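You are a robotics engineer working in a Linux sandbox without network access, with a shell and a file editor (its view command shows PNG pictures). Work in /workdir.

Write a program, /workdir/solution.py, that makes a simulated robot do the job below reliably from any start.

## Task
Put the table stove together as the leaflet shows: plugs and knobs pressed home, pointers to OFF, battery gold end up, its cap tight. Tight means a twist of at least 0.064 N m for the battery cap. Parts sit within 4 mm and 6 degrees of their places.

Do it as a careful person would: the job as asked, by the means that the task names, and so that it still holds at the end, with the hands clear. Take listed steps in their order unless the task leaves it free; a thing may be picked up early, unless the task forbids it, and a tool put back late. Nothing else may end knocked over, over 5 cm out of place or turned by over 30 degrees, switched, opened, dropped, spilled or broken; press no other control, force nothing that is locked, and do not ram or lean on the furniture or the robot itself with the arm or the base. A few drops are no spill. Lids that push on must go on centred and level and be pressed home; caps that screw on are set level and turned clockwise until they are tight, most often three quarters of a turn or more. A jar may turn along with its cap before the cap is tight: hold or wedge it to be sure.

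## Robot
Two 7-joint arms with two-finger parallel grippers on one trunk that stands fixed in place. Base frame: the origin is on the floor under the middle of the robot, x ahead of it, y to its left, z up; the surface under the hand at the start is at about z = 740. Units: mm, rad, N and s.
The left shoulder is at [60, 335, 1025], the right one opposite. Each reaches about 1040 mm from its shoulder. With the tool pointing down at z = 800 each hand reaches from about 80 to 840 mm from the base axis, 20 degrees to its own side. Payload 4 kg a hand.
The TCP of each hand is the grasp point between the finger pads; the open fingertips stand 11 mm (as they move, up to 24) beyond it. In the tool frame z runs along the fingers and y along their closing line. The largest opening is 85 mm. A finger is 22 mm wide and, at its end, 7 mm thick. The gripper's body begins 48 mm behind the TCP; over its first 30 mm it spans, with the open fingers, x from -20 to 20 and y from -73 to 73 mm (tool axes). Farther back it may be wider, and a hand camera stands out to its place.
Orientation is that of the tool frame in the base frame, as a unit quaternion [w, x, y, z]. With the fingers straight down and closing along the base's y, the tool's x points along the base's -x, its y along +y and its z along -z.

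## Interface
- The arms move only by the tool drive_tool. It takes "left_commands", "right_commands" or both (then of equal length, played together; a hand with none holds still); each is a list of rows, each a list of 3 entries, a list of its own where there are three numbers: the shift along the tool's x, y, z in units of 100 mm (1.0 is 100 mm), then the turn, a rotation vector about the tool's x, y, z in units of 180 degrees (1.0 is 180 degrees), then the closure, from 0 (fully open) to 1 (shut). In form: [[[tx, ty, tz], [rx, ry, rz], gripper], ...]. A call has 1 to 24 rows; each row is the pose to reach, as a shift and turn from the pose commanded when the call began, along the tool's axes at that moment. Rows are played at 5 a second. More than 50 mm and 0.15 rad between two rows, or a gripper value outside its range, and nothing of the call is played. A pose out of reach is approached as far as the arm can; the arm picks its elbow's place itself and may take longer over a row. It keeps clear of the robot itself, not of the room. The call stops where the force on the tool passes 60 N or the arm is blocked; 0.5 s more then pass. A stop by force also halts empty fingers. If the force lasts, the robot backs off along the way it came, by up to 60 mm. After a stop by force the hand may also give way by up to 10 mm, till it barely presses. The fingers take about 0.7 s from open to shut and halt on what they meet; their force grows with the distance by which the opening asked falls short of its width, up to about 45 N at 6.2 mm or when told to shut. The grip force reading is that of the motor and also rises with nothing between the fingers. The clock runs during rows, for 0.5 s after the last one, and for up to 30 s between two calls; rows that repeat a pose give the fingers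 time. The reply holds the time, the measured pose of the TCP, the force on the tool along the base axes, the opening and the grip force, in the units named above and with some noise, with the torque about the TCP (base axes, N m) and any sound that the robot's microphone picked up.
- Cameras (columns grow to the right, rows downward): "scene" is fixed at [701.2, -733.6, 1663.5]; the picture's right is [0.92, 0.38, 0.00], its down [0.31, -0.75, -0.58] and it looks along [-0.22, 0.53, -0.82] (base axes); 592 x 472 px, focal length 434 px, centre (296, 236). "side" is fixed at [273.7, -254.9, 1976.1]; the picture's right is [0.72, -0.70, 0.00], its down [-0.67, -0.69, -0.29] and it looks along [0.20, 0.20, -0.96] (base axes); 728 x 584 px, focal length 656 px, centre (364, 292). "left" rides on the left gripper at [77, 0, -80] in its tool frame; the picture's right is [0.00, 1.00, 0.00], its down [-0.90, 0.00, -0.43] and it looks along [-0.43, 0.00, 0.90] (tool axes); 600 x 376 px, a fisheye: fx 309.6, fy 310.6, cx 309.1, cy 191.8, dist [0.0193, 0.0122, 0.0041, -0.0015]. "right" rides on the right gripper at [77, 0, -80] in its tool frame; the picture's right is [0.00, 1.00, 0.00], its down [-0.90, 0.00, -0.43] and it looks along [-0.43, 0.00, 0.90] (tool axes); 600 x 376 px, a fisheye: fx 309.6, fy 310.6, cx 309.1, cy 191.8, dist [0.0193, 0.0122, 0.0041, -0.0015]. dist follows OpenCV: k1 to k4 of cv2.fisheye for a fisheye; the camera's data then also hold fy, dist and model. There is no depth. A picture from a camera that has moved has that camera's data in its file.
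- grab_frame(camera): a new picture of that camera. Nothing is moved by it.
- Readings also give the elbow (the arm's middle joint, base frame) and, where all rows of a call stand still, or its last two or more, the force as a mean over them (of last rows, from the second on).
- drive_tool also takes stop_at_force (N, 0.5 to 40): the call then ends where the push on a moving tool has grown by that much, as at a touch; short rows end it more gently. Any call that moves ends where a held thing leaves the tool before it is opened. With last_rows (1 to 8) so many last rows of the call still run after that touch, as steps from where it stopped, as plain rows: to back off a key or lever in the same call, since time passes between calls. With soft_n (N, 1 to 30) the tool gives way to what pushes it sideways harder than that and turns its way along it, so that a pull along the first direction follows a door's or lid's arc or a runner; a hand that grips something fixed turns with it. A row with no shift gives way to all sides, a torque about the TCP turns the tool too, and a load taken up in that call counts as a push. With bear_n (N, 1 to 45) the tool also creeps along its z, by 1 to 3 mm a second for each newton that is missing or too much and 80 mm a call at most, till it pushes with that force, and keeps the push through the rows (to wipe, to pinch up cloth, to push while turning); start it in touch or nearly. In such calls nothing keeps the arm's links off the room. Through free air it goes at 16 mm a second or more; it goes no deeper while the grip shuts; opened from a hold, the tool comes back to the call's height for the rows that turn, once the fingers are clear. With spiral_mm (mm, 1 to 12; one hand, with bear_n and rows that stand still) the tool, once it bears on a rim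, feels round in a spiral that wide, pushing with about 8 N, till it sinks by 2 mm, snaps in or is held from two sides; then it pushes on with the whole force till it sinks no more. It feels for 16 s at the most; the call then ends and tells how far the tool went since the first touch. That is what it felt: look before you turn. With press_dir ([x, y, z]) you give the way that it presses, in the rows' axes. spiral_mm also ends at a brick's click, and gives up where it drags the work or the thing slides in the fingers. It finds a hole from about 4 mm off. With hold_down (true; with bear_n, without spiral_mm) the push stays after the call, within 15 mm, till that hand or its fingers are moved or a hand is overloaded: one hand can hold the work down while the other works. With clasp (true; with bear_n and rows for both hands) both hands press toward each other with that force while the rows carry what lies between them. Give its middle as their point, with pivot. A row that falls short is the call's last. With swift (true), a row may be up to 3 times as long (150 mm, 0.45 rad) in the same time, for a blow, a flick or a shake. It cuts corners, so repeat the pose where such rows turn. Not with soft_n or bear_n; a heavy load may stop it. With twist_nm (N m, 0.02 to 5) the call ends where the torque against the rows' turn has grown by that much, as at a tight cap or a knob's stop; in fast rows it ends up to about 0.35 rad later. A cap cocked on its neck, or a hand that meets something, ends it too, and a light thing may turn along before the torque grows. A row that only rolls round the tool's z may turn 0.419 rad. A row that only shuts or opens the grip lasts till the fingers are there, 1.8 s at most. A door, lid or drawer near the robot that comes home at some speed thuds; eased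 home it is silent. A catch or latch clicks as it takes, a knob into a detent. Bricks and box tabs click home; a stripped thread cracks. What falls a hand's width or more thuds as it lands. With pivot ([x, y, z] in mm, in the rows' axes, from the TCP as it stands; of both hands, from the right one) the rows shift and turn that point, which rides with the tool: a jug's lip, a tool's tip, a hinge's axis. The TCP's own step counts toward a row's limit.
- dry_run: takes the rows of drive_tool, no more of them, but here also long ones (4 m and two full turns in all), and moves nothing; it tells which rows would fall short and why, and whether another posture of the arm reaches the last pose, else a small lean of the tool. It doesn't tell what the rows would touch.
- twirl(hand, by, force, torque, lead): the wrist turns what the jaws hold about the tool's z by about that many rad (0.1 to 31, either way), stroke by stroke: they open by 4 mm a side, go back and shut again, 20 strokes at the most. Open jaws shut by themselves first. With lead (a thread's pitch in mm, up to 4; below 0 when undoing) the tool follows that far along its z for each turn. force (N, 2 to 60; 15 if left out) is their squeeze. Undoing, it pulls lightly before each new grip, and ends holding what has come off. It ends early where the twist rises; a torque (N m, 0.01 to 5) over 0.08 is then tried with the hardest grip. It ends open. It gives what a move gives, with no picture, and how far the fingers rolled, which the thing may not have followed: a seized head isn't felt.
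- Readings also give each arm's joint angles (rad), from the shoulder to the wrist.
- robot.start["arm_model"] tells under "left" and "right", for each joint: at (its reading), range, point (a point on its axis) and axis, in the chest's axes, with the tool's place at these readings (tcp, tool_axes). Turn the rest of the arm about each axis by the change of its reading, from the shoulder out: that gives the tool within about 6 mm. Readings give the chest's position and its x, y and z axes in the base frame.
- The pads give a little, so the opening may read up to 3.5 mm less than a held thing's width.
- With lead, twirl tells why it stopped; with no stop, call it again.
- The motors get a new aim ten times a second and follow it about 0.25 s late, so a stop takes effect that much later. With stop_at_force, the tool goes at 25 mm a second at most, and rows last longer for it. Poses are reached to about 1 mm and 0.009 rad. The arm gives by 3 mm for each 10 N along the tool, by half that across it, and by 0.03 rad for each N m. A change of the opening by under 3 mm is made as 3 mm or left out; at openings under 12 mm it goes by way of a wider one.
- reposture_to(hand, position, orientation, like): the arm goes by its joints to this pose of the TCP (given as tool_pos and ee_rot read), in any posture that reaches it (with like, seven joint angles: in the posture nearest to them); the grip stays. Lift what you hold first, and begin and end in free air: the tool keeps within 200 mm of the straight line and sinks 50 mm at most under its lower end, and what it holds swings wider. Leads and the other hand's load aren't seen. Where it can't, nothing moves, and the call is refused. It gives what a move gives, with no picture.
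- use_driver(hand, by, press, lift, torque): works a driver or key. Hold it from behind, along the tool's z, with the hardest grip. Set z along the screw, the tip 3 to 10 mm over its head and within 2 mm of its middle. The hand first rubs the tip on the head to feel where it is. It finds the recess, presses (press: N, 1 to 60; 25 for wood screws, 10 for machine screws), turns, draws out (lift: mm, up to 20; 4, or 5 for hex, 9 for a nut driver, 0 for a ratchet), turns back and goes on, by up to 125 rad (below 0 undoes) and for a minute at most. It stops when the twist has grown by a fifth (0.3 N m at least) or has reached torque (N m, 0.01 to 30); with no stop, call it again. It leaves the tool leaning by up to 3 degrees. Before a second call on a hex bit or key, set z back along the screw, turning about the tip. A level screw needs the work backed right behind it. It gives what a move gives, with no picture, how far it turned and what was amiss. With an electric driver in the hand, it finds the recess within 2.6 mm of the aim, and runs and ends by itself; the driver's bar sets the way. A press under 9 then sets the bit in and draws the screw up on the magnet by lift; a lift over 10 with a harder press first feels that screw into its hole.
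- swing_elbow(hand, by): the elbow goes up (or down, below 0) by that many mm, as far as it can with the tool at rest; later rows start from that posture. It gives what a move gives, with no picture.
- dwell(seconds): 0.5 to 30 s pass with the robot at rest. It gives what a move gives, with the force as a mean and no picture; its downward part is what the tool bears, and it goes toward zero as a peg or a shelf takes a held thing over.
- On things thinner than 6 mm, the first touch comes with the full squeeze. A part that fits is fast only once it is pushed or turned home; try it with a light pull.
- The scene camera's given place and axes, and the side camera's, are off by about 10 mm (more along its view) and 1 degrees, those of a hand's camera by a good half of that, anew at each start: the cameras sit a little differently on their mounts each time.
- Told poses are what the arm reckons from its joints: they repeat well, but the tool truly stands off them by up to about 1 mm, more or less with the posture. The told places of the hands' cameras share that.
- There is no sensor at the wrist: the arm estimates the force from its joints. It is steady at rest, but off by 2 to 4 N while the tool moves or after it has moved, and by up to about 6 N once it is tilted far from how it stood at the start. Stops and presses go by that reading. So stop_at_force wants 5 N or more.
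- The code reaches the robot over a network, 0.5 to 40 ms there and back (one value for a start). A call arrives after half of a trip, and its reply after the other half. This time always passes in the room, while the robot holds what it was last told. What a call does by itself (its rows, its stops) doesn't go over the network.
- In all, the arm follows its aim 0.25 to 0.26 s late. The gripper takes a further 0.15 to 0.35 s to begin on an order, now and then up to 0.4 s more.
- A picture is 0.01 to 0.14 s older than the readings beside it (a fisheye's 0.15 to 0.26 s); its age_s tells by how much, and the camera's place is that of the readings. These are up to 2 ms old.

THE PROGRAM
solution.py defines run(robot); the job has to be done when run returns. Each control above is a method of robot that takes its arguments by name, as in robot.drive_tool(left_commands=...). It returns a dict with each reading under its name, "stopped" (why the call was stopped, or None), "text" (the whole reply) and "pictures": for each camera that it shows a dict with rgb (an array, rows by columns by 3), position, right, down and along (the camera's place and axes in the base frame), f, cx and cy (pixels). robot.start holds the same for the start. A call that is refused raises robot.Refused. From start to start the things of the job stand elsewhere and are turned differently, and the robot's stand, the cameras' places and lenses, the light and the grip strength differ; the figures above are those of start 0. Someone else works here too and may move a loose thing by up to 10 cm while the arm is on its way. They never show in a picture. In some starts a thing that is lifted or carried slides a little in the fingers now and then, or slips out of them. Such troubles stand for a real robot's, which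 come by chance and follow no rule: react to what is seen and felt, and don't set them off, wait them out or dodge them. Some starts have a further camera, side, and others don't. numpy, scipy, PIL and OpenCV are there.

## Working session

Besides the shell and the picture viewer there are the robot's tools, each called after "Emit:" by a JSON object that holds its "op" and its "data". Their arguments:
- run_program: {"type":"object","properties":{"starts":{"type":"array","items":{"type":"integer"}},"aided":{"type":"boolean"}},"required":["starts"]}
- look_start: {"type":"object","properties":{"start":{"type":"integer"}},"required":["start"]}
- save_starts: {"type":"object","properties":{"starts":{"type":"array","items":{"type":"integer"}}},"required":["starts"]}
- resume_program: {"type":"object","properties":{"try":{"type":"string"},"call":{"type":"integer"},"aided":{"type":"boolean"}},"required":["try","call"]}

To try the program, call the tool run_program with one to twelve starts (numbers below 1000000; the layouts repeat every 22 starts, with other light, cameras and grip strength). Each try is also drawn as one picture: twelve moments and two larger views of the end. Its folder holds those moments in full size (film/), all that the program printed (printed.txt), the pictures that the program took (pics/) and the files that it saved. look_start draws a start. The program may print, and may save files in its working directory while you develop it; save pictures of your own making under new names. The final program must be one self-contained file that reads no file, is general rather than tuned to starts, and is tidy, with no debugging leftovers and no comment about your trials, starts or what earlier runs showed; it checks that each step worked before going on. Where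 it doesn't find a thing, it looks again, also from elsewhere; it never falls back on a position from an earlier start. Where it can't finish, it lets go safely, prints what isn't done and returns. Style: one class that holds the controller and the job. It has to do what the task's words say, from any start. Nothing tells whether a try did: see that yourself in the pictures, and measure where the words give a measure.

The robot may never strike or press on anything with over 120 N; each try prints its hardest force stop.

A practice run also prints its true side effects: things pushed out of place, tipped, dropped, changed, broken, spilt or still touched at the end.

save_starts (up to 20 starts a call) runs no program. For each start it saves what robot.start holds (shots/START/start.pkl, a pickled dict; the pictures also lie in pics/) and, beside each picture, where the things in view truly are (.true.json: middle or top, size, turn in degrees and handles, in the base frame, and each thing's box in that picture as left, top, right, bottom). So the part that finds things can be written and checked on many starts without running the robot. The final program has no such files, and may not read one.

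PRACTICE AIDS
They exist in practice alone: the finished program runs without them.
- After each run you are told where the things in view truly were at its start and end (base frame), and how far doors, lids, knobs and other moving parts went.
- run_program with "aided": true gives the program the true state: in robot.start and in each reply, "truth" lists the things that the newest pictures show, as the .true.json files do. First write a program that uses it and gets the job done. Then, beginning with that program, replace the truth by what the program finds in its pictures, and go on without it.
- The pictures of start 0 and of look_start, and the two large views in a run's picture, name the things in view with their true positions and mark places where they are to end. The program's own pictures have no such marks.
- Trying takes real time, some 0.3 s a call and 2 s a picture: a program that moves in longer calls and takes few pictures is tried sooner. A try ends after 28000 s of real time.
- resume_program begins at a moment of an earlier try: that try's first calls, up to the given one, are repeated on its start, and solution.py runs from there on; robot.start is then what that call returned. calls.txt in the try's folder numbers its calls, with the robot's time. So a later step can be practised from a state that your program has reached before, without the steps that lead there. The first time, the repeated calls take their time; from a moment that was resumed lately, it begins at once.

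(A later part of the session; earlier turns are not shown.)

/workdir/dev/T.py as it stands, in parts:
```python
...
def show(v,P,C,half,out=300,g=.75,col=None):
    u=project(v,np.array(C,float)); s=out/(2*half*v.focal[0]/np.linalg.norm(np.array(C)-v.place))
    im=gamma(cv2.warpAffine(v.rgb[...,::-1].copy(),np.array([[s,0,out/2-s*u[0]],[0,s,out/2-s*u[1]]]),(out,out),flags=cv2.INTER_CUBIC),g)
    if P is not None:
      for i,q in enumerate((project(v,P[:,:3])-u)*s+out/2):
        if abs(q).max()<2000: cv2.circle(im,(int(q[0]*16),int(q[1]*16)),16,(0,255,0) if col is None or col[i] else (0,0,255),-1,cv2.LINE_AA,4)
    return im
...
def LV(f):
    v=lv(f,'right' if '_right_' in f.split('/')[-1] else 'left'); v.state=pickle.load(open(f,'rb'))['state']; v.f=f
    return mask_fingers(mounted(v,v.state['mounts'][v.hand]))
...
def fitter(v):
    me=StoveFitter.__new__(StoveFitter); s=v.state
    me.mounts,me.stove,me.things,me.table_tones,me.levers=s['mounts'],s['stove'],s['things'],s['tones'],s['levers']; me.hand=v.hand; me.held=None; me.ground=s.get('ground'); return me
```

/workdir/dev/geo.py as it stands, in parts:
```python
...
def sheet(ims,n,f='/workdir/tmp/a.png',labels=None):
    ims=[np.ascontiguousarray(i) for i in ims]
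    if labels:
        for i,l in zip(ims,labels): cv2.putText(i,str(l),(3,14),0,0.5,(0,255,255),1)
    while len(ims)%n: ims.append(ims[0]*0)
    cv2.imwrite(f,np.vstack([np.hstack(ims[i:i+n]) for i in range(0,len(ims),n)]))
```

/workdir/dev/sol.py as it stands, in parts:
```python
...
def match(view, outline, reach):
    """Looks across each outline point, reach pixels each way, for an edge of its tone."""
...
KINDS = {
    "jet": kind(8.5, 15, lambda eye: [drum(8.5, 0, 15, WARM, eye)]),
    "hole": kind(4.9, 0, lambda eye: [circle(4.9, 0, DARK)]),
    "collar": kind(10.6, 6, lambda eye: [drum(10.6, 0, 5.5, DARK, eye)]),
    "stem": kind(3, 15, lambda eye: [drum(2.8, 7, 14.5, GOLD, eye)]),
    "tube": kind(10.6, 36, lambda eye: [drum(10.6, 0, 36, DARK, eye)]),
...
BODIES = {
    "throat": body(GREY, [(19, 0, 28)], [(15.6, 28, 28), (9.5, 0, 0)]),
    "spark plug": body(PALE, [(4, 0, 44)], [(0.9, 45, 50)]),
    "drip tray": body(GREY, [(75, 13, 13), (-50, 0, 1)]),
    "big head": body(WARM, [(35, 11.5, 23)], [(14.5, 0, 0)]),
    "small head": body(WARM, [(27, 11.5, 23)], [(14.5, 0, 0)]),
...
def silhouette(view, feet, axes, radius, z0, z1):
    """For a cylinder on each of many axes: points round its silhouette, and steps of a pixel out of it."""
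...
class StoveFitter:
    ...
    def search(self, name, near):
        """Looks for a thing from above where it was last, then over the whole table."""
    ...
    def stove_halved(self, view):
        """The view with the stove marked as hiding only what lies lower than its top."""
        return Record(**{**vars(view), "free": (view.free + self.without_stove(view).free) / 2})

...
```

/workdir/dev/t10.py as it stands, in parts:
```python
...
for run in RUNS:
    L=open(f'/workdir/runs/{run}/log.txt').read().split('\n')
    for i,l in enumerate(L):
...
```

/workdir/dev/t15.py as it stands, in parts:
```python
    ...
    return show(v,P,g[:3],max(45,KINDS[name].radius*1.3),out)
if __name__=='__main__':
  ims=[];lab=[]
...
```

Emit:
{"op": "run_program", "data": {"starts": [0,1,2,4,5,6], "aided": true}}

```text
start 0: the program ran to its end; ended at 1720 s after 703 calls; force stops 0; side effects: stove small head on the floor; picture: runs/023_start0/film.png
truly, at the start (base frame, mm): table stove middle [496.0, 60.0, 789.0], turned -90.0 degrees; burner throat middle [694.0, 85.0, 754.0], turned 167.0 degrees; drip tray middle [355.0, 509.0, 746.0], turned -14.0 degrees; big burner head middle [733.0, 400.0, 751.0], turned -159.0 degrees; big burner cap middle [715.0, 248.0, 746.0], turned -19.0 degrees; round pan rest middle [553.0, 423.0, 772.0], turned -87.0 degrees; chrome knob ring middle [251.0, 77.0, 743.0], turned -102.0 degrees; burner throat middle [683.0, -137.0, 754.0], turned -136.0 degrees; drip tray middle [360.0, -325.0, 746.0], turned 96.0 degrees; small burner head middle [694.0, -49.0, 751.0], turned -35.0 degrees; small burner cap middle [742.0, -255.0, 746.0], turned -8.0 degrees; round pan rest middle [602.0, -426.0, 772.0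], turned 149.0 degrees; chrome knob ring middle [286.0, -91.0, 743.0], turned 96.0 degrees; simmer cap middle [685.0, 144.0, 749.0], turned -131.0 degrees; ignition battery middle [323.0, 205.0, 765.0], turned -131.0 degrees; spark plug middle [317.0, 86.0, 770.0], turned -89.0 degrees
truly, at the end (base frame, mm): table stove middle [496.0, 60.0, 789.0], turned -90.0 degrees; burner throat middle [694.0, 85.0, 754.0], turned 167.0 degrees; drip tray middle [355.0, 509.0, 746.0], turned -14.0 degrees; big burner head middle [473.0, 650.0, 751.0], turned -123.0 degrees; big burner cap middle [715.0, 248.0, 746.0], turned -19.0 degrees; round pan rest middle [553.0, 423.0, 772.0], turned -87.0 degrees; chrome knob ring middle [251.0, 77.0, 743.0], turned -102.0 degrees; burner throat middle [683.0, -137.0, 754.0], turned -136.0 degrees; drip tray middle [360.0, -325.0, 746.0], turned 96.0 degrees; small burner head middle [510.0, 783.0, 11.0], turned 36.0 degrees; small burner cap middle [744.0, -233.0, 746.0], turned -6.0 degrees; round pan rest middle [602.0, -426.0, 772.0], turned 149.0 degrees; chrome knob ring middle [286.0, -91.0, 743.0], turned 96.0 degrees; simmer cap middle [488.0, -573.0, 749.0], turned -86.0 degrees; ignition battery middle [323.0, 205.0, 765.0], turned -131.0 degrees; spark plug middle [321.0, 88.0, 770.0], turned -93.0 degrees

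start 1: the program ran to its end; ended at 1294 s after 540 calls; force stops 0; side effects: none; picture: runs/023_start1/film.png
truly, at the start (base frame, mm): table stove middle [545.0, 18.0, 789.0], turned -90.0 degrees; burner throat middle [777.0, 310.0, 754.0], turned -175.0 degrees; drip tray middle [376.0, 559.0, 746.0], turned 169.0 degrees; big burner head middle [746.0, 185.0, 751.0], turned 88.0 degrees; big burner cap middle [773.0, 14.0, 746.0], turned 126.0 degrees; round pan rest middle [671.0, 470.0, 772.0], turned 101.0 degrees; chrome knob ring middle [495.0, 400.0, 743.0], turned -131.0 degrees; burner throat middle [788.0, -91.0, 754.0], turned -88.0 degrees; drip tray middle [470.0, -363.0, 746.0], turned -11.0 degrees; small burner head middle [810.0, -170.0, 751.0], turned -94.0 degrees; small burner cap middle [735.0, -224.0, 746.0], turned 10.0 degrees; round pan rest middle [740.0, -431.0, 772.0], turned 31.0 degrees; chrome knob ring middle [366.0, -118.0, 743.0], turned 119.0 degrees; simmer cap middle [743.0, 92.0, 749.0], turned -94.0 degrees; ignition battery middle [388.0, 202.0, 765.0], turned -87.0 degrees; spark plug middle [330.0, 148.0, 770.0], turned -92.0 degrees
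truly, at the end (base frame, mm): table stove middle [545.0, 18.0, 789.0], turned -90.0 degrees; burner throat middle [777.0, 310.0, 754.0], turned -175.0 degrees; drip tray middle [374.0, 557.0, 746.0], turned 165.0 degrees; big burner head middle [746.0, 185.0, 751.0], turned 88.0 degrees; big burner cap middle [773.0, 14.0, 746.0], turned 126.0 degrees; round pan rest middle [671.0, 470.0, 772.0], turned 101.0 degrees; chrome knob ring middle [495.0, 400.0, 743.0], turned -131.0 degrees; burner throat middle [788.0, -91.0, 754.0], turned -88.0 degrees; drip tray middle [470.0, -363.0, 746.0], turned -11.0 degrees; small burner head middle [810.0, -170.0, 751.0], turned -94.0 degrees; small burner cap middle [735.0, -224.0, 746.0], turned 10.0 degrees; round pan rest middle [740.0, -431.0, 772.0], turned 31.0 degrees; chrome knob ring middle [366.0, -118.0, 743.0], turned 119.0 degrees; simmer cap middle [743.0, 92.0, 749.0], turned -94.0 degrees; ignition battery middle [527.0, 549.0, 765.0], turned 21.0 degrees; spark plug middle [483.0, 138.0, 827.0], turned -101.0 degrees

start 2: the program ran to its end; ended at 1154 s after 475 calls; force stops 0; side effects: stove big spark on the floor; picture: runs/023_start2/film.png
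truly, at the start (base frame, mm): table stove middle [540.0, 87.0, 789.0], turned -90.0 degrees; burner throat middle [833.0, -163.0, 754.0], turned 154.0 degrees; drip tray middle [375.0, 527.0, 746.0], turned -97.0 degrees; big burner head middle [734.0, 282.0, 751.0], turned -92.0 degrees; big burner cap middle [817.0, 390.0, 746.0], turned 93.0 degrees; round pan rest middle [597.0, 479.0, 772.0], turned 73.0 degrees; chrome knob ring middle [370.0, 241.0, 743.0], turned -88.0 degrees; burner throat middle [765.0, -182.0, 754.0], turned 102.0 degrees; drip tray middle [392.0, -326.0, 746.0], turned 113.0 degrees; small burner head middle [794.0, -46.0, 751.0], turned -127.0 degrees; small burner cap middle [774.0, -265.0, 746.0], turned 123.0 degrees; round pan rest middle [595.0, -306.0, 772.0], turned -91.0 degrees; chrome knob ring middle [316.0, -16.0, 743.0], turned -101.0 degrees; simmer cap middle [734.0, 114.0, 749.0], turned 18.0 degrees; ignition battery middle [350.0, -187.0, 765.0], turned 25.0 degrees; spark plug middle [338.0, 134.0, 770.0], turned -83.0 degrees
truly, at the end (base frame, mm): table stove middle [541.0, 87.0, 789.0], turned -90.0 degrees; burner throat middle [1085.0, -184.0, 758.0], turned -9.0 degrees; drip tray middle [375.0, 527.0, 746.0], turned -97.0 degrees; big burner head middle [372.0, 707.0, 751.0], turned 133.0 degrees; big burner cap middle [817.0, 390.0, 746.0], turned 93.0 degrees; round pan rest middle [597.0, 479.0, 772.0], turned 73.0 degrees; chrome knob ring middle [370.0, 241.0, 743.0], turned -88.0 degrees; burner throat middle [519.0, -504.0, 754.0], turned -109.0 degrees; drip tray middle [392.0, -326.0, 746.0], turned 113.0 degrees; small burner head middle [794.0, -46.0, 751.0], turned -127.0 degrees; small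 burner cap middle [774.0, -265.0, 746.0], turned 123.0 degrees; round pan rest middle [595.0, -306.0, 772.0], turned -91.0 degrees; chrome knob ring middle [316.0, -16.0, 743.0], turned -101.0 degrees; simmer cap middle [734.0, 114.0, 749.0], turned 18.0 degrees; ignition battery middle [386.0, -106.0, 747.0], turned 23.0 degrees; stove knob middle [438.0, 379.0, 754.0], turned -175.0 degrees

start 4: the program ran to its end; ended at 1193 s after 494 calls; force stops 0; side effects: none; picture: runs/023_start4/film.png
truly, at the start (base frame, mm): table stove middle [505.0, 42.0, 789.0], turned -90.0 degrees; burner throat middle [686.0, 84.0, 754.0], turned -173.0 degrees; drip tray middle [349.0, 502.0, 746.0], turned 56.0 degrees; big burner head middle [695.0, 172.0, 751.0], turned -80.0 degrees; big burner cap middle [690.0, 295.0, 746.0], turned -88.0 degrees; round pan rest middle [642.0, 489.0, 772.0], turned 30.0 degrees; chrome knob ring middle [263.0, 201.0, 743.0], turned 38.0 degrees; burner throat middle [765.0, 41.0, 754.0], turned 80.0 degrees; drip tray middle [364.0, -323.0, 746.0], turned -61.0 degrees; small burner head middle [758.0, -134.0, 751.0], turned 176.0 degrees; small burner cap middle [739.0, -234.0, 746.0], turned -17.0 degrees; round pan rest middle [619.0, -378.0, 772.0], turned -9.0 degrees; chrome knob ring middle [284.0, -104.0, 743.0], turned 54.0 degrees; simmer cap middle [784.0, 143.0, 749.0], turned -54.0 degrees; ignition battery middle [327.0, -164.0, 765.0], turned 63.0 degrees; spark plug middle [298.0, 111.0, 770.0], turned -89.0 degrees
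truly, at the end (base frame, mm): table stove middle [505.0, 42.0, 789.0], turned -90.0 degrees; burner throat middle [684.0, 98.0, 754.0], turned 179.0 degrees; drip tray middle [359.0, 514.0, 746.0], turned 60.0 degrees; big burner head middle [497.0, -549.0, 751.0], turned -26.0 degrees; big burner cap middle [726.0, 293.0, 746.0], turned -89.0 degrees; round pan rest middle [642.0, 489.0, 772.0], turned 30.0 degrees; chrome knob ring middle [263.0, 201.0, 743.0], turned 38.0 degrees; burner throat middle [765.0, 41.0, 754.0], turned 80.0 degrees; drip tray middle [364.0, -323.0, 746.0], turned -61.0 degrees; small burner head middle [762.0, -127.0, 751.0], turned -175.0 degrees; small burner cap middle [429.0, 658.0, 746.0], turned 112.0 degrees; round pan rest middle [619.0, -378.0, 772.0], turned -9.0 degrees; chrome knob ring middle [284.0, -104.0, 743.0], turned 54.0 degrees; simmer cap middle [651.0, 109.0, 750.0], turned -175.0 degrees; ignition battery middle [327.0, -164.0, 765.0], turned 63.0 degrees; spark plug middle [298.0, 112.0, 770.0], turned -100.0 degrees

start 5: the program ran to its end; ended at 1083 s after 464 calls; force stops 0; side effects: none; picture: runs/023_start5/film.png
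truly, at the start (base frame, mm): table stove middle [480.0, 30.0, 789.0], turned -90.0 degrees; burner throat middle [714.0, 56.0, 754.0], turned 15.0 degrees; drip tray middle [342.0, 458.0, 746.0], turned -108.0 degrees; big burner head middle [680.0, 179.0, 751.0], turned -99.0 degrees; big burner cap middle [695.0, 312.0, 746.0], turned -69.0 degrees; round pan rest middle [605.0, 491.0, 772.0], turned -76.0 degrees; chrome knob ring middle [286.0, 168.0, 743.0], turned -88.0 degrees; burner throat middle [776.0, -187.0, 754.0], turned -160.0 degrees; drip tray middle [277.0, -324.0, 746.0], turned 177.0 degrees; small burner head middle [684.0, -151.0, 751.0], turned 126.0 degrees; small burner cap middle [671.0, -313.0, 746.0], turned -18.0 degrees; round pan rest middle [520.0, -368.0, 772.0], turned -99.0 degrees; chrome knob ring middle [296.0, -102.0, 743.0], turned 113.0 degrees; simmer cap middle [772.0, 333.0, 749.0], turned -70.0 degrees; ignition battery middle [268.0, 338.0, 765.0], turned 81.0 degrees; spark plug middle [296.0, 85.0, 770.0], turned -89.0 degrees
truly, at the end (base frame, mm): table stove middle [480.0, 30.0, 789.0], turned -90.0 degrees; burner throat middle [714.0, 56.0, 754.0], turned 15.0 degrees; drip tray middle [430.0, 353.0, 746.0], turned -113.0 degrees; big burner head middle [669.0, 183.0, 751.0], turned -91.0 degrees; big burner cap middle [693.0, 311.0, 746.0], turned -69.0 degrees; round pan rest middle [605.0, 491.0, 772.0], turned -76.0 degrees; chrome knob ring middle [286.0, 168.0, 743.0], turned -88.0 degrees; burner throat middle [776.0, -187.0, 754.0], turned -160.0 degrees; drip tray middle [277.0, -324.0, 746.0], turned 177.0 degrees; small burner head middle [332.0, 658.0, 751.0], turned 80.0 degrees; small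 burner cap middle [451.0, 624.0, 746.0], turned 130.0 degrees; round pan rest middle [556.0, -344.0, 772.0], turned -100.0 degrees; chrome knob ring middle [296.0, -102.0, 743.0], turned 113.0 degrees; simmer cap middle [508.0, -524.0, 749.0], turned 54.0 degrees; ignition battery middle [268.0, 338.0, 765.0], turned 81.0 degrees; spark plug middle [296.0, 85.0, 770.0], turned -89.0 degrees

start 6: the program ran to its end; ended at 1053 s after 440 calls; force stops 0; side effects: none; picture: runs/023_start6/film.png
truly, at the start (base frame, mm): table stove middle [540.0, 38.0, 789.0], turned -90.0 degrees; burner throat middle [742.0, 60.0, 754.0], turned -112.0 degrees; drip tray middle [408.0, 409.0, 746.0], turned -94.0 degrees; big burner head middle [776.0, 187.0, 751.0], turned 113.0 degrees; big burner cap middle [768.0, 312.0, 746.0], turned 107.0 degrees; round pan rest middle [686.0, 530.0, 772.0], turned 47.0 degrees; chrome knob ring middle [621.0, 339.0, 743.0], turned -14.0 degrees; burner throat middle [706.0, -93.0, 754.0], turned 86.0 degrees; drip tray middle [450.0, -330.0, 746.0], turned 60.0 degrees; small burner head middle [782.0, -162.0, 751.0], turned -118.0 degrees; small burner cap middle [836.0, -253.0, 746.0], turned 134.0 degrees; round pan rest middle [661.0, -435.0, 772.0], turned 180.0 degrees; chrome knob ring middle [365.0, -179.0, 743.0], turned 175.0 degrees; simmer cap middle [779.0, -38.0, 749.0], turned -108.0 degrees; ignition battery middle [344.0, 217.0, 765.0], turned 65.0 degrees; spark plug middle [341.0, 139.0, 770.0], turned -105.0 degrees
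truly, at the end (base frame, mm): table stove middle [540.0, 38.0, 789.0], turned -90.0 degrees; burner throat middle [838.0, 107.0, 759.0], turned -12.0 degrees; drip tray middle [408.0, 409.0, 746.0], turned -94.0 degrees; big burner head middle [498.0, -551.0, 751.0], turned -125.0 degrees; big burner cap middle [768.0, 312.0, 746.0], turned 107.0 degrees; round pan rest middle [686.0, 530.0, 772.0], turned 47.0 degrees; chrome knob ring middle [621.0, 339.0, 743.0], turned -14.0 degrees; burner throat middle [375.0, -571.0, 754.0], turned -125.0 degrees; drip tray middle [450.0, -330.0, 746.0], turned 60.0 degrees; small burner head middle [452.0, 624.0, 751.0], turned 138.0 degrees; small burner cap middle [836.0, -253.0, 746.0], turned 134.0 degrees; round pan rest middle [661.0, -435.0, 772.0], turned 180.0 degrees; chrome knob ring middle [365.0, -179.0, 743.0], turned 175.0 degrees; simmer cap middle [846.0, 38.0, 750.0], turned 29.0 degrees; ignition battery middle [344.0, 217.0, 765.0], turned 65.0 degrees; spark plug middle [341.0, 139.0, 770.0], turned -105.0 degrees
```

```bash
cd /workdir && cat > dev/sumdrop.py <<'E'
import sys,re
for d in sys.argv[1:]:
    print('==',d); row=''; pic=0
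    for l in open(d+'/log.txt'):
        l=re.sub(' +',' ',l.strip()); t=l.split(' ',1)[-1]
        if t.startswith('pic '): pic=t.split()[1]
        if t.startswith('DROP'): row=t[5:].upper()+' @'+l.split()[0].split('.')[0]
        m=re.match(r'= make_out \{.*? \[(.*?)\] \[(.*)\] (\S+)\}',t)
        if m:
            import math
            f=[round(float(x)) for x in m[1].split()]; a=[float(x) for x in re.findall(r'-?\d+\.\d*',m[2])]
            row+=' | p%s(%d,%d,%d)t%d s%s'%(pic,*f,math.degrees(math.acos(a[8])),m[3][1:] if m[3][0]=='0' else m[3])
        m=re.match(r'= plan_rescue \{(\S+) (\S+) \[.*?\] \[(.*?)\] \[.*?\] \{\((\S+).*(True|False)',t)
        if m: row+=' %s c%s p%s%s'%(m[2][0].upper(),m[1][:-1],m[4],' H' if m[5]=='True' else '')
        if t.startswith('< hand_over') and 'False' in t: row+=' NOHAND'
        if 'out of reach' in t and t[0]=='.': row+=' REACH'
        if 'heard' in t and row: row+=' <thud>'
        if t.startswith('!!'): row+=' !!'+t.split('Error(')[-1][1:55]
        if t.startswith('skip'): print(t)
        if t.startswith('RESULT'): print(row,'=>','OK' if ' True ' in t else 'FAIL',t[t.rfind('[('):][:36] if '[(' in t else ''); row=''
E
python dev/sumdrop.py runs/023_start*
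```

```text
== runs/023_start0
SPARK PLUG @83 | p29(318,46,810)t180 s.66 L c3.3 p-3.14 H !!the jaws missed the fallen spark plug') | p44(342,57,744)t90 s.65 L c29.1 p-1.57 H !!the fingers did not get down to the fallen spark plug' | p59(343,58,744)t90 s.67 L c33.4 p-1.57 H !!the fingers did not get down to the fallen spark plug' => FAIL [([320.0, 86.0, 770.0], 0, -94.0)]
SPARK PLUG @432 | p76(452,-4,806)t83 s.59 L c5.2 p-1.57 H REACH REACH REACH NOHAND | p79(437,670,744)t90 s.93 L c5.1 p-1.57 H REACH REACH REACH NOHAND | p82(433,664,744)t90 s.91 L c5.1 p-1.57 H REACH REACH REACH NOHAND | p85(431,666,748)t95 s.90 L c4.6 p-1.57 H REACH REACH REACH NOHAND | p88(433,666,744)t90 s.90 => FAIL [([321.0, 88.0, 770.0], 0, -93.0)]
SMALL HEAD @805 | p108(757,-24,767)t90 s.83 R c4.3 p-1.57 H REACH REACH REACH !!! hand_over small head Refused('row 1 steps farther th <thud> <thud> | p123(742,-255,763)t180 s.45 | p126(655,-9,803)t66 s.26 | p129(344,221,767)t90 s.50 L c28.3 p1.57 H !!the fingers did not get down to the fallen small head' | p144(742,-255,763)t180 s.45 | p147(343,220,767)t90 s.52 L c28.3 p1.57 H !!the fingers did not get down to the fallen small head' => FAIL [([510.0, 783.0, 11.0], 0, 36.0)]
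SIMMER CAP @1210 | p164(647,285,758)t180 s.96 L c8.0 p2.88 H | p167(487,-570,741)t8 s.89 R c0.4 p0.00 | p170(485,-571,741)t11 s.88 R c0.4 p0.26 | p173(488,-573,740)t0 s.89 => OK [([488.0, -573.0, 749.0], 0, -86.0)]
BIG HEAD @1469 | p190(632,300,765)t60 s.95 L c2.3 p0.79 | p193(473,651,740)t0 s.87 => OK [([473.0, 650.0, 751.0], 0, -123.0)]
SMALL CAP @1627 | p210(744,-233,740)t0 s.92 => OK [([744.0, -233.0, 746.0], 0, -6.0)]
== runs/023_start1
KNOB @82 | p29(379,115,744)t11 s.76 L c2.4 p0.00 | p32(545,589,768)t180 s.89 L c3.0 p-3.14 H | p35(510,-523,740)t0 s.95 => OK 
BATTERY CAP @304 | p52(599,-112,802)t0 s.96 => OK 
SPARK PLUG @410 | p69(328,108,804)t180 s.66 L c3.7 p-3.14 H | p72(490,-595,744)t90 s.88 R c5.1 p-1.57 H REACH REACH REACH NOHAND | p75(446,-590,749)t96 s.84 R c4.6 p-1.57 H REACH REACH REACH NOHAND | p78(445,-590,749)t96 s.83 R c4.5 p-1.57 H REACH REACH REACH NOHAND | p81(444,-590,748)t95 s.83 => FAIL [([483.0, 138.0, 827.0], 0, -101.0)]
DRIP TRAY @771 | p98(375,557,740)t0 s.88 => OK [([374.0, 557.0, 746.0], 0, 165.0), 
BATTERY @893 | p115(388,202,747)t90 s.95 L c22.5 p-1.83 H !!the jaws missed the fallen battery') | p130(391,202,747)t90 s.96 L c23.9 p0.79 | p133(539,550,789)t180 s.92 L c3.0 p-3.14 H | p136(430,-580,798)t180 s.78 R c3.0 p-3.14 H | p139(527,550,740)t0 s.91 => OK [([527.0, 549.0, 765.0], 0, 21.0)]
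skip spark plug RuntimeError('the jaws shut to 0.0 mm on the spark plug')
== runs/023_start2
SPARK PLUG @84 | p29(343,94,760)t0 s.62 => OK [([201.0, 155.0, 4.0], 90, 144.0)]
skip spark plug RuntimeError('the jaws shut to 2.0 mm on the spark plug')
BIG HEAD @210 | p48(708,250,775)t168 s.86 L c3.8 p-2.88 H | p51(517,-506,763)t180 s.75 R c3.0 p-3.14 H | p54(371,708,740)t0 s.81 => OK [([372.0, 707.0, 751.0], 0, 133.0)]
BATTERY CAP @456 | p71(855,181,740)t0 s.89 => OK 
BATTERY @572 | p88(395,-129,747)t90 s.96 R c33.1 p0.79 !!the fingers did not get down to the fallen battery') | p103(395,-129,747)t90 s.96 R c33.1 p0.79 !!the fingers did not get down to the fallen battery') | p118(395,-129,747)t90 s.96 R c33.1 p0.79 !!the fingers did not get down to the fallen battery') => FAIL [([386.0, -106.0, 747.0], 90, 23.0)]
THROAT @914 | p135(766,-182,768)t180 s.57 R c5.2 p-2.88 H | p138(487,652,768)t180 s.64 L c3.0 p-3.14 H | p141(519,-505,740)t0 s.61 => OK [([519.0, -504.0, 754.0], 0, -109.0)
== runs/023_start4
BIG CAP @84 | p29(726,293,740)t0 s.89 => OK [([726.0, 293.0, 746.0], 0, -89.0)]
SMALL CAP @198 | p46(743,-176,765)t148 s.91 R c3.7 p2.62 H | p49(428,658,740)t0 s.90 => OK [([429.0, 658.0, 746.0], 0, 112.0)]
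SIMMER CAP @374 | p66(657,105,743)t29 s.92 R c25.4 p-0.26 !!the jaws missed the fallen simmer cap') | p81(654,112,743)t30 s.93 R c25.2 p0.00 !!the jaws missed the fallen simmer cap') | p96(656,109,744)t38 s.89 R c25.7 p0.00 !!the jaws missed the fallen simmer cap') => FAIL [([651.0, 109.0, 750.0], 42, -175.0)
DRIP TRAY @712 | p113(359,514,740)t0 s.90 => OK [([359.0, 514.0, 746.0], 0, 60.0), (
BIG HEAD @829 | p130(756,207,763)t180 s.93 L c4.8 p-2.88 H | p133(497,-549,740)t0 s.83 => OK [([497.0, -549.0, 751.0], 0, -26.0)]
SPARK PLUG @1024 | p150(307,67,803)t165 s.68 L c3.8 p-2.88 H | p153(434,-430,743)t51 s.29 => FAIL [([298.0, 112.0, 770.0], 0, -100.0)]
== runs/023_start5
SMALL CAP @81 | p29(714,-261,753)t180 s.97 R c4.6 p-3.14 H | p32(451,624,742)t8 s.87 L c0.5 p0.00 | p35(452,625,740)t0 s.87 => OK [([451.0, 624.0, 746.0], 0, 130.0)]
DRIP TRAY @293 | p52(430,353,740)t0 s.89 => OK [([430.0, 353.0, 746.0], 0, -113.0),
BIG HEAD @412 | p69(669,182,740)t0 s.84 => OK [([669.0, 183.0, 751.0], 0, -91.0)]
PAN REST @531 | p86(556,-343,740)t0 s.94 => OK [([556.0, -344.0, 772.0], 0, -100.0)
SMALL HEAD @646 | p103(789,-119,767)t171 s.97 R c6.9 p-2.62 H REACH REACH | p106(332,658,740)t0 s.93 => OK [([332.0, 658.0, 751.0], 0, 80.0)]
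SIMMER CAP @833 REACH REACH REACH REACH | p123(739,335,761)t168 s.96 L c7.5 p-2.88 H !!the jaws missed the fallen simmer cap') REACH REACH REACH REACH | p138(739,339,760)t171 s.96 L c7.2 p-2.88 H REACH | p141(508,-524,740)t0 s.91 => OK [([508.0, -524.0, 749.0], 0, 54.0)]
== runs/023_start6
BIG HEAD @85 | p29(812,123,763)t180 s.95 L c5.6 p-2.88 H | p32(499,-550,740)t0 s.74 => OK [([498.0, -551.0, 751.0], 0, -125.0)
SIMMER CAP @290 | p52(831,41,740)t0 s.99 => OK [([831.0, 40.0, 749.0], 0, -123.0)]
KNOB @396 | p69(303,336,740)t0 s.94 => OK 
THROAT @508 | p86(705,-92,769)t180 s.69 R c5.0 p-3.14 H | p89(450,622,768)t180 s.63 L c3.0 p-3.14 H | p92(376,-572,740)t0 s.60 => OK [([375.0, -571.0, 754.0], 0, -138.0)
THROAT @759 | p109(375,-570,740)t0 s.60 => OK [([375.0, -571.0, 754.0], 0, -125.0)
SMALL HEAD @883 | p126(843,-143,763)t180 s.95 R c6.7 p-2.62 H | p129(451,624,740)t0 s.87 => OK [([452.0, 624.0, 751.0], 0, 138.0)]
```

```bash
cd /workdir/dev && cat > F.py <<'E'
from T import *
import re
def group(run,pic):
    fs=[]
    for n in range(pic-2,pic+1):
        fs+=glob.glob(f'/workdir/runs/{run}/v%03d_*look_closely*.pkl'%n)
    V=[LV(f) for f in fs]; me=fitter(V[-1]); me.ground=me.ground.astype(float); me.table=V[-1].state['table']
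    name=next(n for n in BODIES if n.replace(' ','')==fs[-1].split('-')[-1][:-4])
    return me,name,[me.stove_halved(v) for v in V]
def logged(run):
    out=[];pic=0
    for l in open(f'/workdir/runs/{run}/log.txt'):
        if ' pic ' in l: pic=int(l.split()[2])
        m=re.search(r'= make_out \{(.*?) \[(.*?)\] \[(.*)\] (\S+)\}',l)
        if m:
            a=np.array([float(x) for x in re.findall(r'-?\d+\.\d*',m[3])]).reshape(3,3)[:,2]; out.append((pic,m[1],np.r_[np.array(m[2].split(),float)+a*BODIES[m[1]].middle,a]))
    return out
def draw(v,name,g,out=150,pts=True):
    sh=BODIES[name]; ax=g[None,None,3:]; P=np.vstack([silhouette(v,g[None,None,:3]-sh.middle*ax,ax,*c[:3])[0][0] for c in sh.cylinders+sh.marks])
    return show(v,P if pts else None,g[:3],max(34,KINDS[name].radius*1.3),out)
if __name__=='__main__':
    ims=[];lab=[]
    for a in sys.argv[2:]:
        s,p=map(int,a.split(':')); run=f'{sys.argv[1]}_start{s}'; me,name,V=group(run,p); g=next(x[2] for x in logged(run) if x[0]==p)
        for i in range(3): ims.append(draw(V[min(i,len(V)-1)],name,g,pts=i!=2)); lab.append(f'{a} {name}' if i==0 else '')
    sheet(ims,9,labels=lab)
E
python F.py 023 0:29 0:44 0:76 0:167 1:29 1:32 1:75 1:115 1:130 1:133 1:136 2:48 2:51 2:88 2:135 2:138 4:66 5:123 5:32 6:86 1:52
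```

```text
(no output)
```

View /workdir/tmp/a.png

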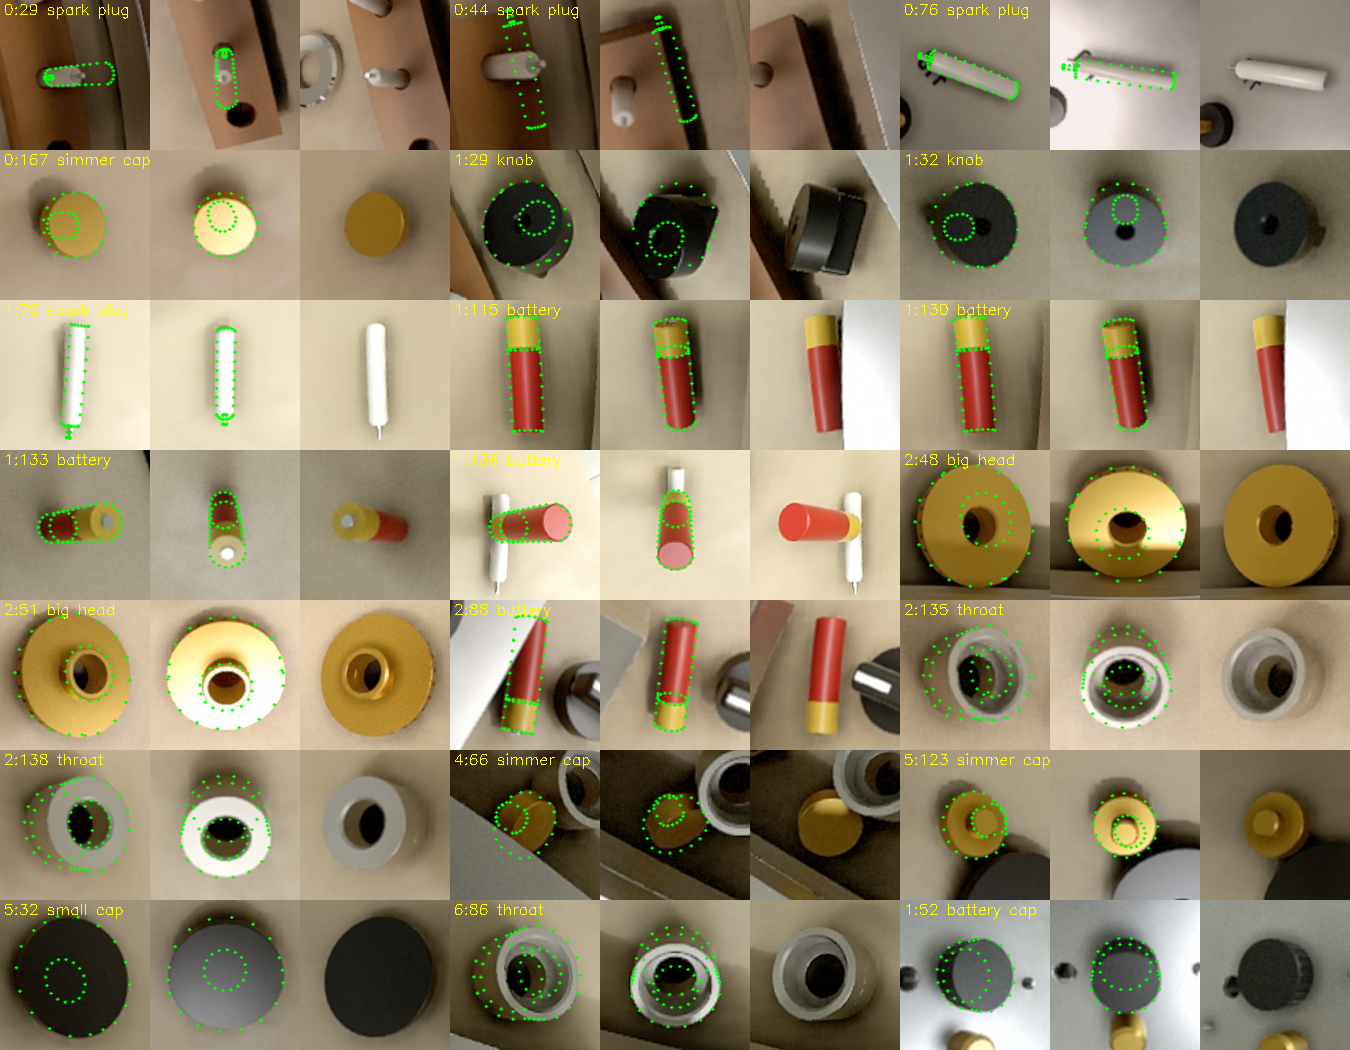

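```bash
cd /workdir && grep -h "out of reach" runs/023_start0/log.txt | sed -n '1,3p;13,15p' | cut -c1-420; echo; grep -h "out of reach" runs/023_start5/log.txt | sed -n '1,4p;11p' | cut -c1-420; grep -h "Refused" runs/023_start0/log.txt | cut -c1-300; grep -n -A14 "> set_down spark" runs/023_start1/log.txt | head -9 | cut -c1-200
```

```text
 549.1     . l 12  [498.8, 70.5, 990.3] F [-2.7, -1.6, -3.9] w 8.0 q7 -0.227  left hand out of reach, approached as far as the arm can: row 4 (row 4: joint 4 at its end (1 is at the shoulder); short by 12.0 mm and 0.122 rad)
 555.7     . r 24  [447.3, -63.7, 987.3] F [-0.4, -0.4, 1.4] w 24.3 q7 2.889  right hand out of reach, approached as far as the arm can: row 22 (row 22: joint 4 at its end (1 is at the shoulder); short by 4.0 mm and 0.052 rad)
 558.4     . r 14  [434.6, -77.6, 1000.3] F [-0.7, -0.2, 1.4] w 24.3 q7 3.07  right hand out of reach, approached as far as the arm can: row 2 (row 2: joint 4, 7 at its end (1 is at the shoulder); short by 24.0 mm and 0.0 rad)
 927.3     . r 18  [498.8, -71.7, 990.3] F [-0.2, 0.8, 2.3] w 52.8 q7 -0.506  right hand out of reach, approached as far as the arm can: row 10 (row 10: joint 4 at its end (1 is at the shoulder); short by 12.0 mm and 0.122 rad)
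 933.0     . l 24  [459.3, 31.2, 987.6] F [-2.6, -0.8, -2.0] w 69.9 q7 0.333  left hand out of reach, approached as far as the arm can: row 24 (row 24: joint 4 at its end (1 is at the shoulder); short by 4.0 mm and 0.052 rad)
 934.8     . l 15  [459.3, 32.2, 988.2] F [-2.5, -1.1, -2.5] w 69.9 q7 0.424  left hand out of reach, approached as far as the arm can: row 1 (row 1: joint 4 at its end (1 is at the shoulder); short by 22.0 mm and 0.0 rad)

 808.9     . l 18  [293.7, 727.3, 881.4] F [1.2, -0.3, 0.9] w 85.2 q7 3.067  left hand out of reach, approached as far as the arm can: row 10 (row 10: joint 7 at its end (1 is at the shoulder); short by 4.0 mm and 0.052 rad)
 810.5     . l 9  [347.9, 651.1, 862.9] F [0.1, 0.3, 1.7] w 85.2 q7 3.058  left hand out of reach, approached as far as the arm can: row 5 (row 5: joint 6, 7 at its end (1 is at the shoulder); short by 10.0 mm and 0.0 rad)
 838.1     . l 18  [597.3, 398.3, 952.1] F [0.3, 0.5, 1.7] w 84.9 q7 3.054  left hand out of reach, approached as far as the arm can: row 8 (row 8: joint 7 at its end (1 is at the shoulder); short by 8.0 mm and 0.035 rad)
 838.9     . l 11  [597.6, 398.4, 951.3] F [-0.7, -0.1, 1.0] w 84.9 q7 3.054  left hand out of reach, approached as far as the arm can: row 1 (row 1: joint 7 at its end (1 is at the shoulder); short by 18.0 mm and 0.105 rad)
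1054.4     . l 17  [412.4, 426.0, 1038.9] F [0.8, 0.1, 0.7] w 43.5 q7 3.063  left hand out of reach, approached as far as the arm can: row 9 (row 9: joint 6, 7 at its end (1 is at the shoulder); short by 17.0 mm and 0.07 rad)
 939.5 !! hand_over small head Refused('row 1 steps farther than a row can; nothing moved')
305: 547.1 > set_down spark plug
306- 552.9     . r 24  [436.0, -584.2, 921.4] F [-0.4, -1.1, 1.3] w 8.1 q7 0.183  
307- 554.2     . r 4  [436.0, -583.2, 821.2] F [1.0, -0.4, 1.3] w 8.1 q7 0.223  
308- 557.9     . r 24 {'stop_at_force': 5} [436.0, -583.6, 789.3] F [0.0, 0.0, 2.6] w 8.1 q7 0.236 STOP stopped in row 16 (right hand): the force on the tool changed by as much as was asked 
309- 558.8     . r 2  [436.1, -583.7, 789.3] F [-0.1, 0.1, 2.5] w 8.1 q7 0.236  
310- 560.3     . r 2  [436.1, -583.7, 789.3] F [0.0, 0.2, 2.3] w 19.7 q7 0.236  
311- 562.4     . r 8  [435.9, -583.7, 849.1] F [1.5, -0.1, -0.7] w 19.7 q7 0.211  
312- 562.4 < set_down spark plug [ 436. -584.  740.]
313- 562.4 < stand_up spark plug [ 436. -584.  740.]
```

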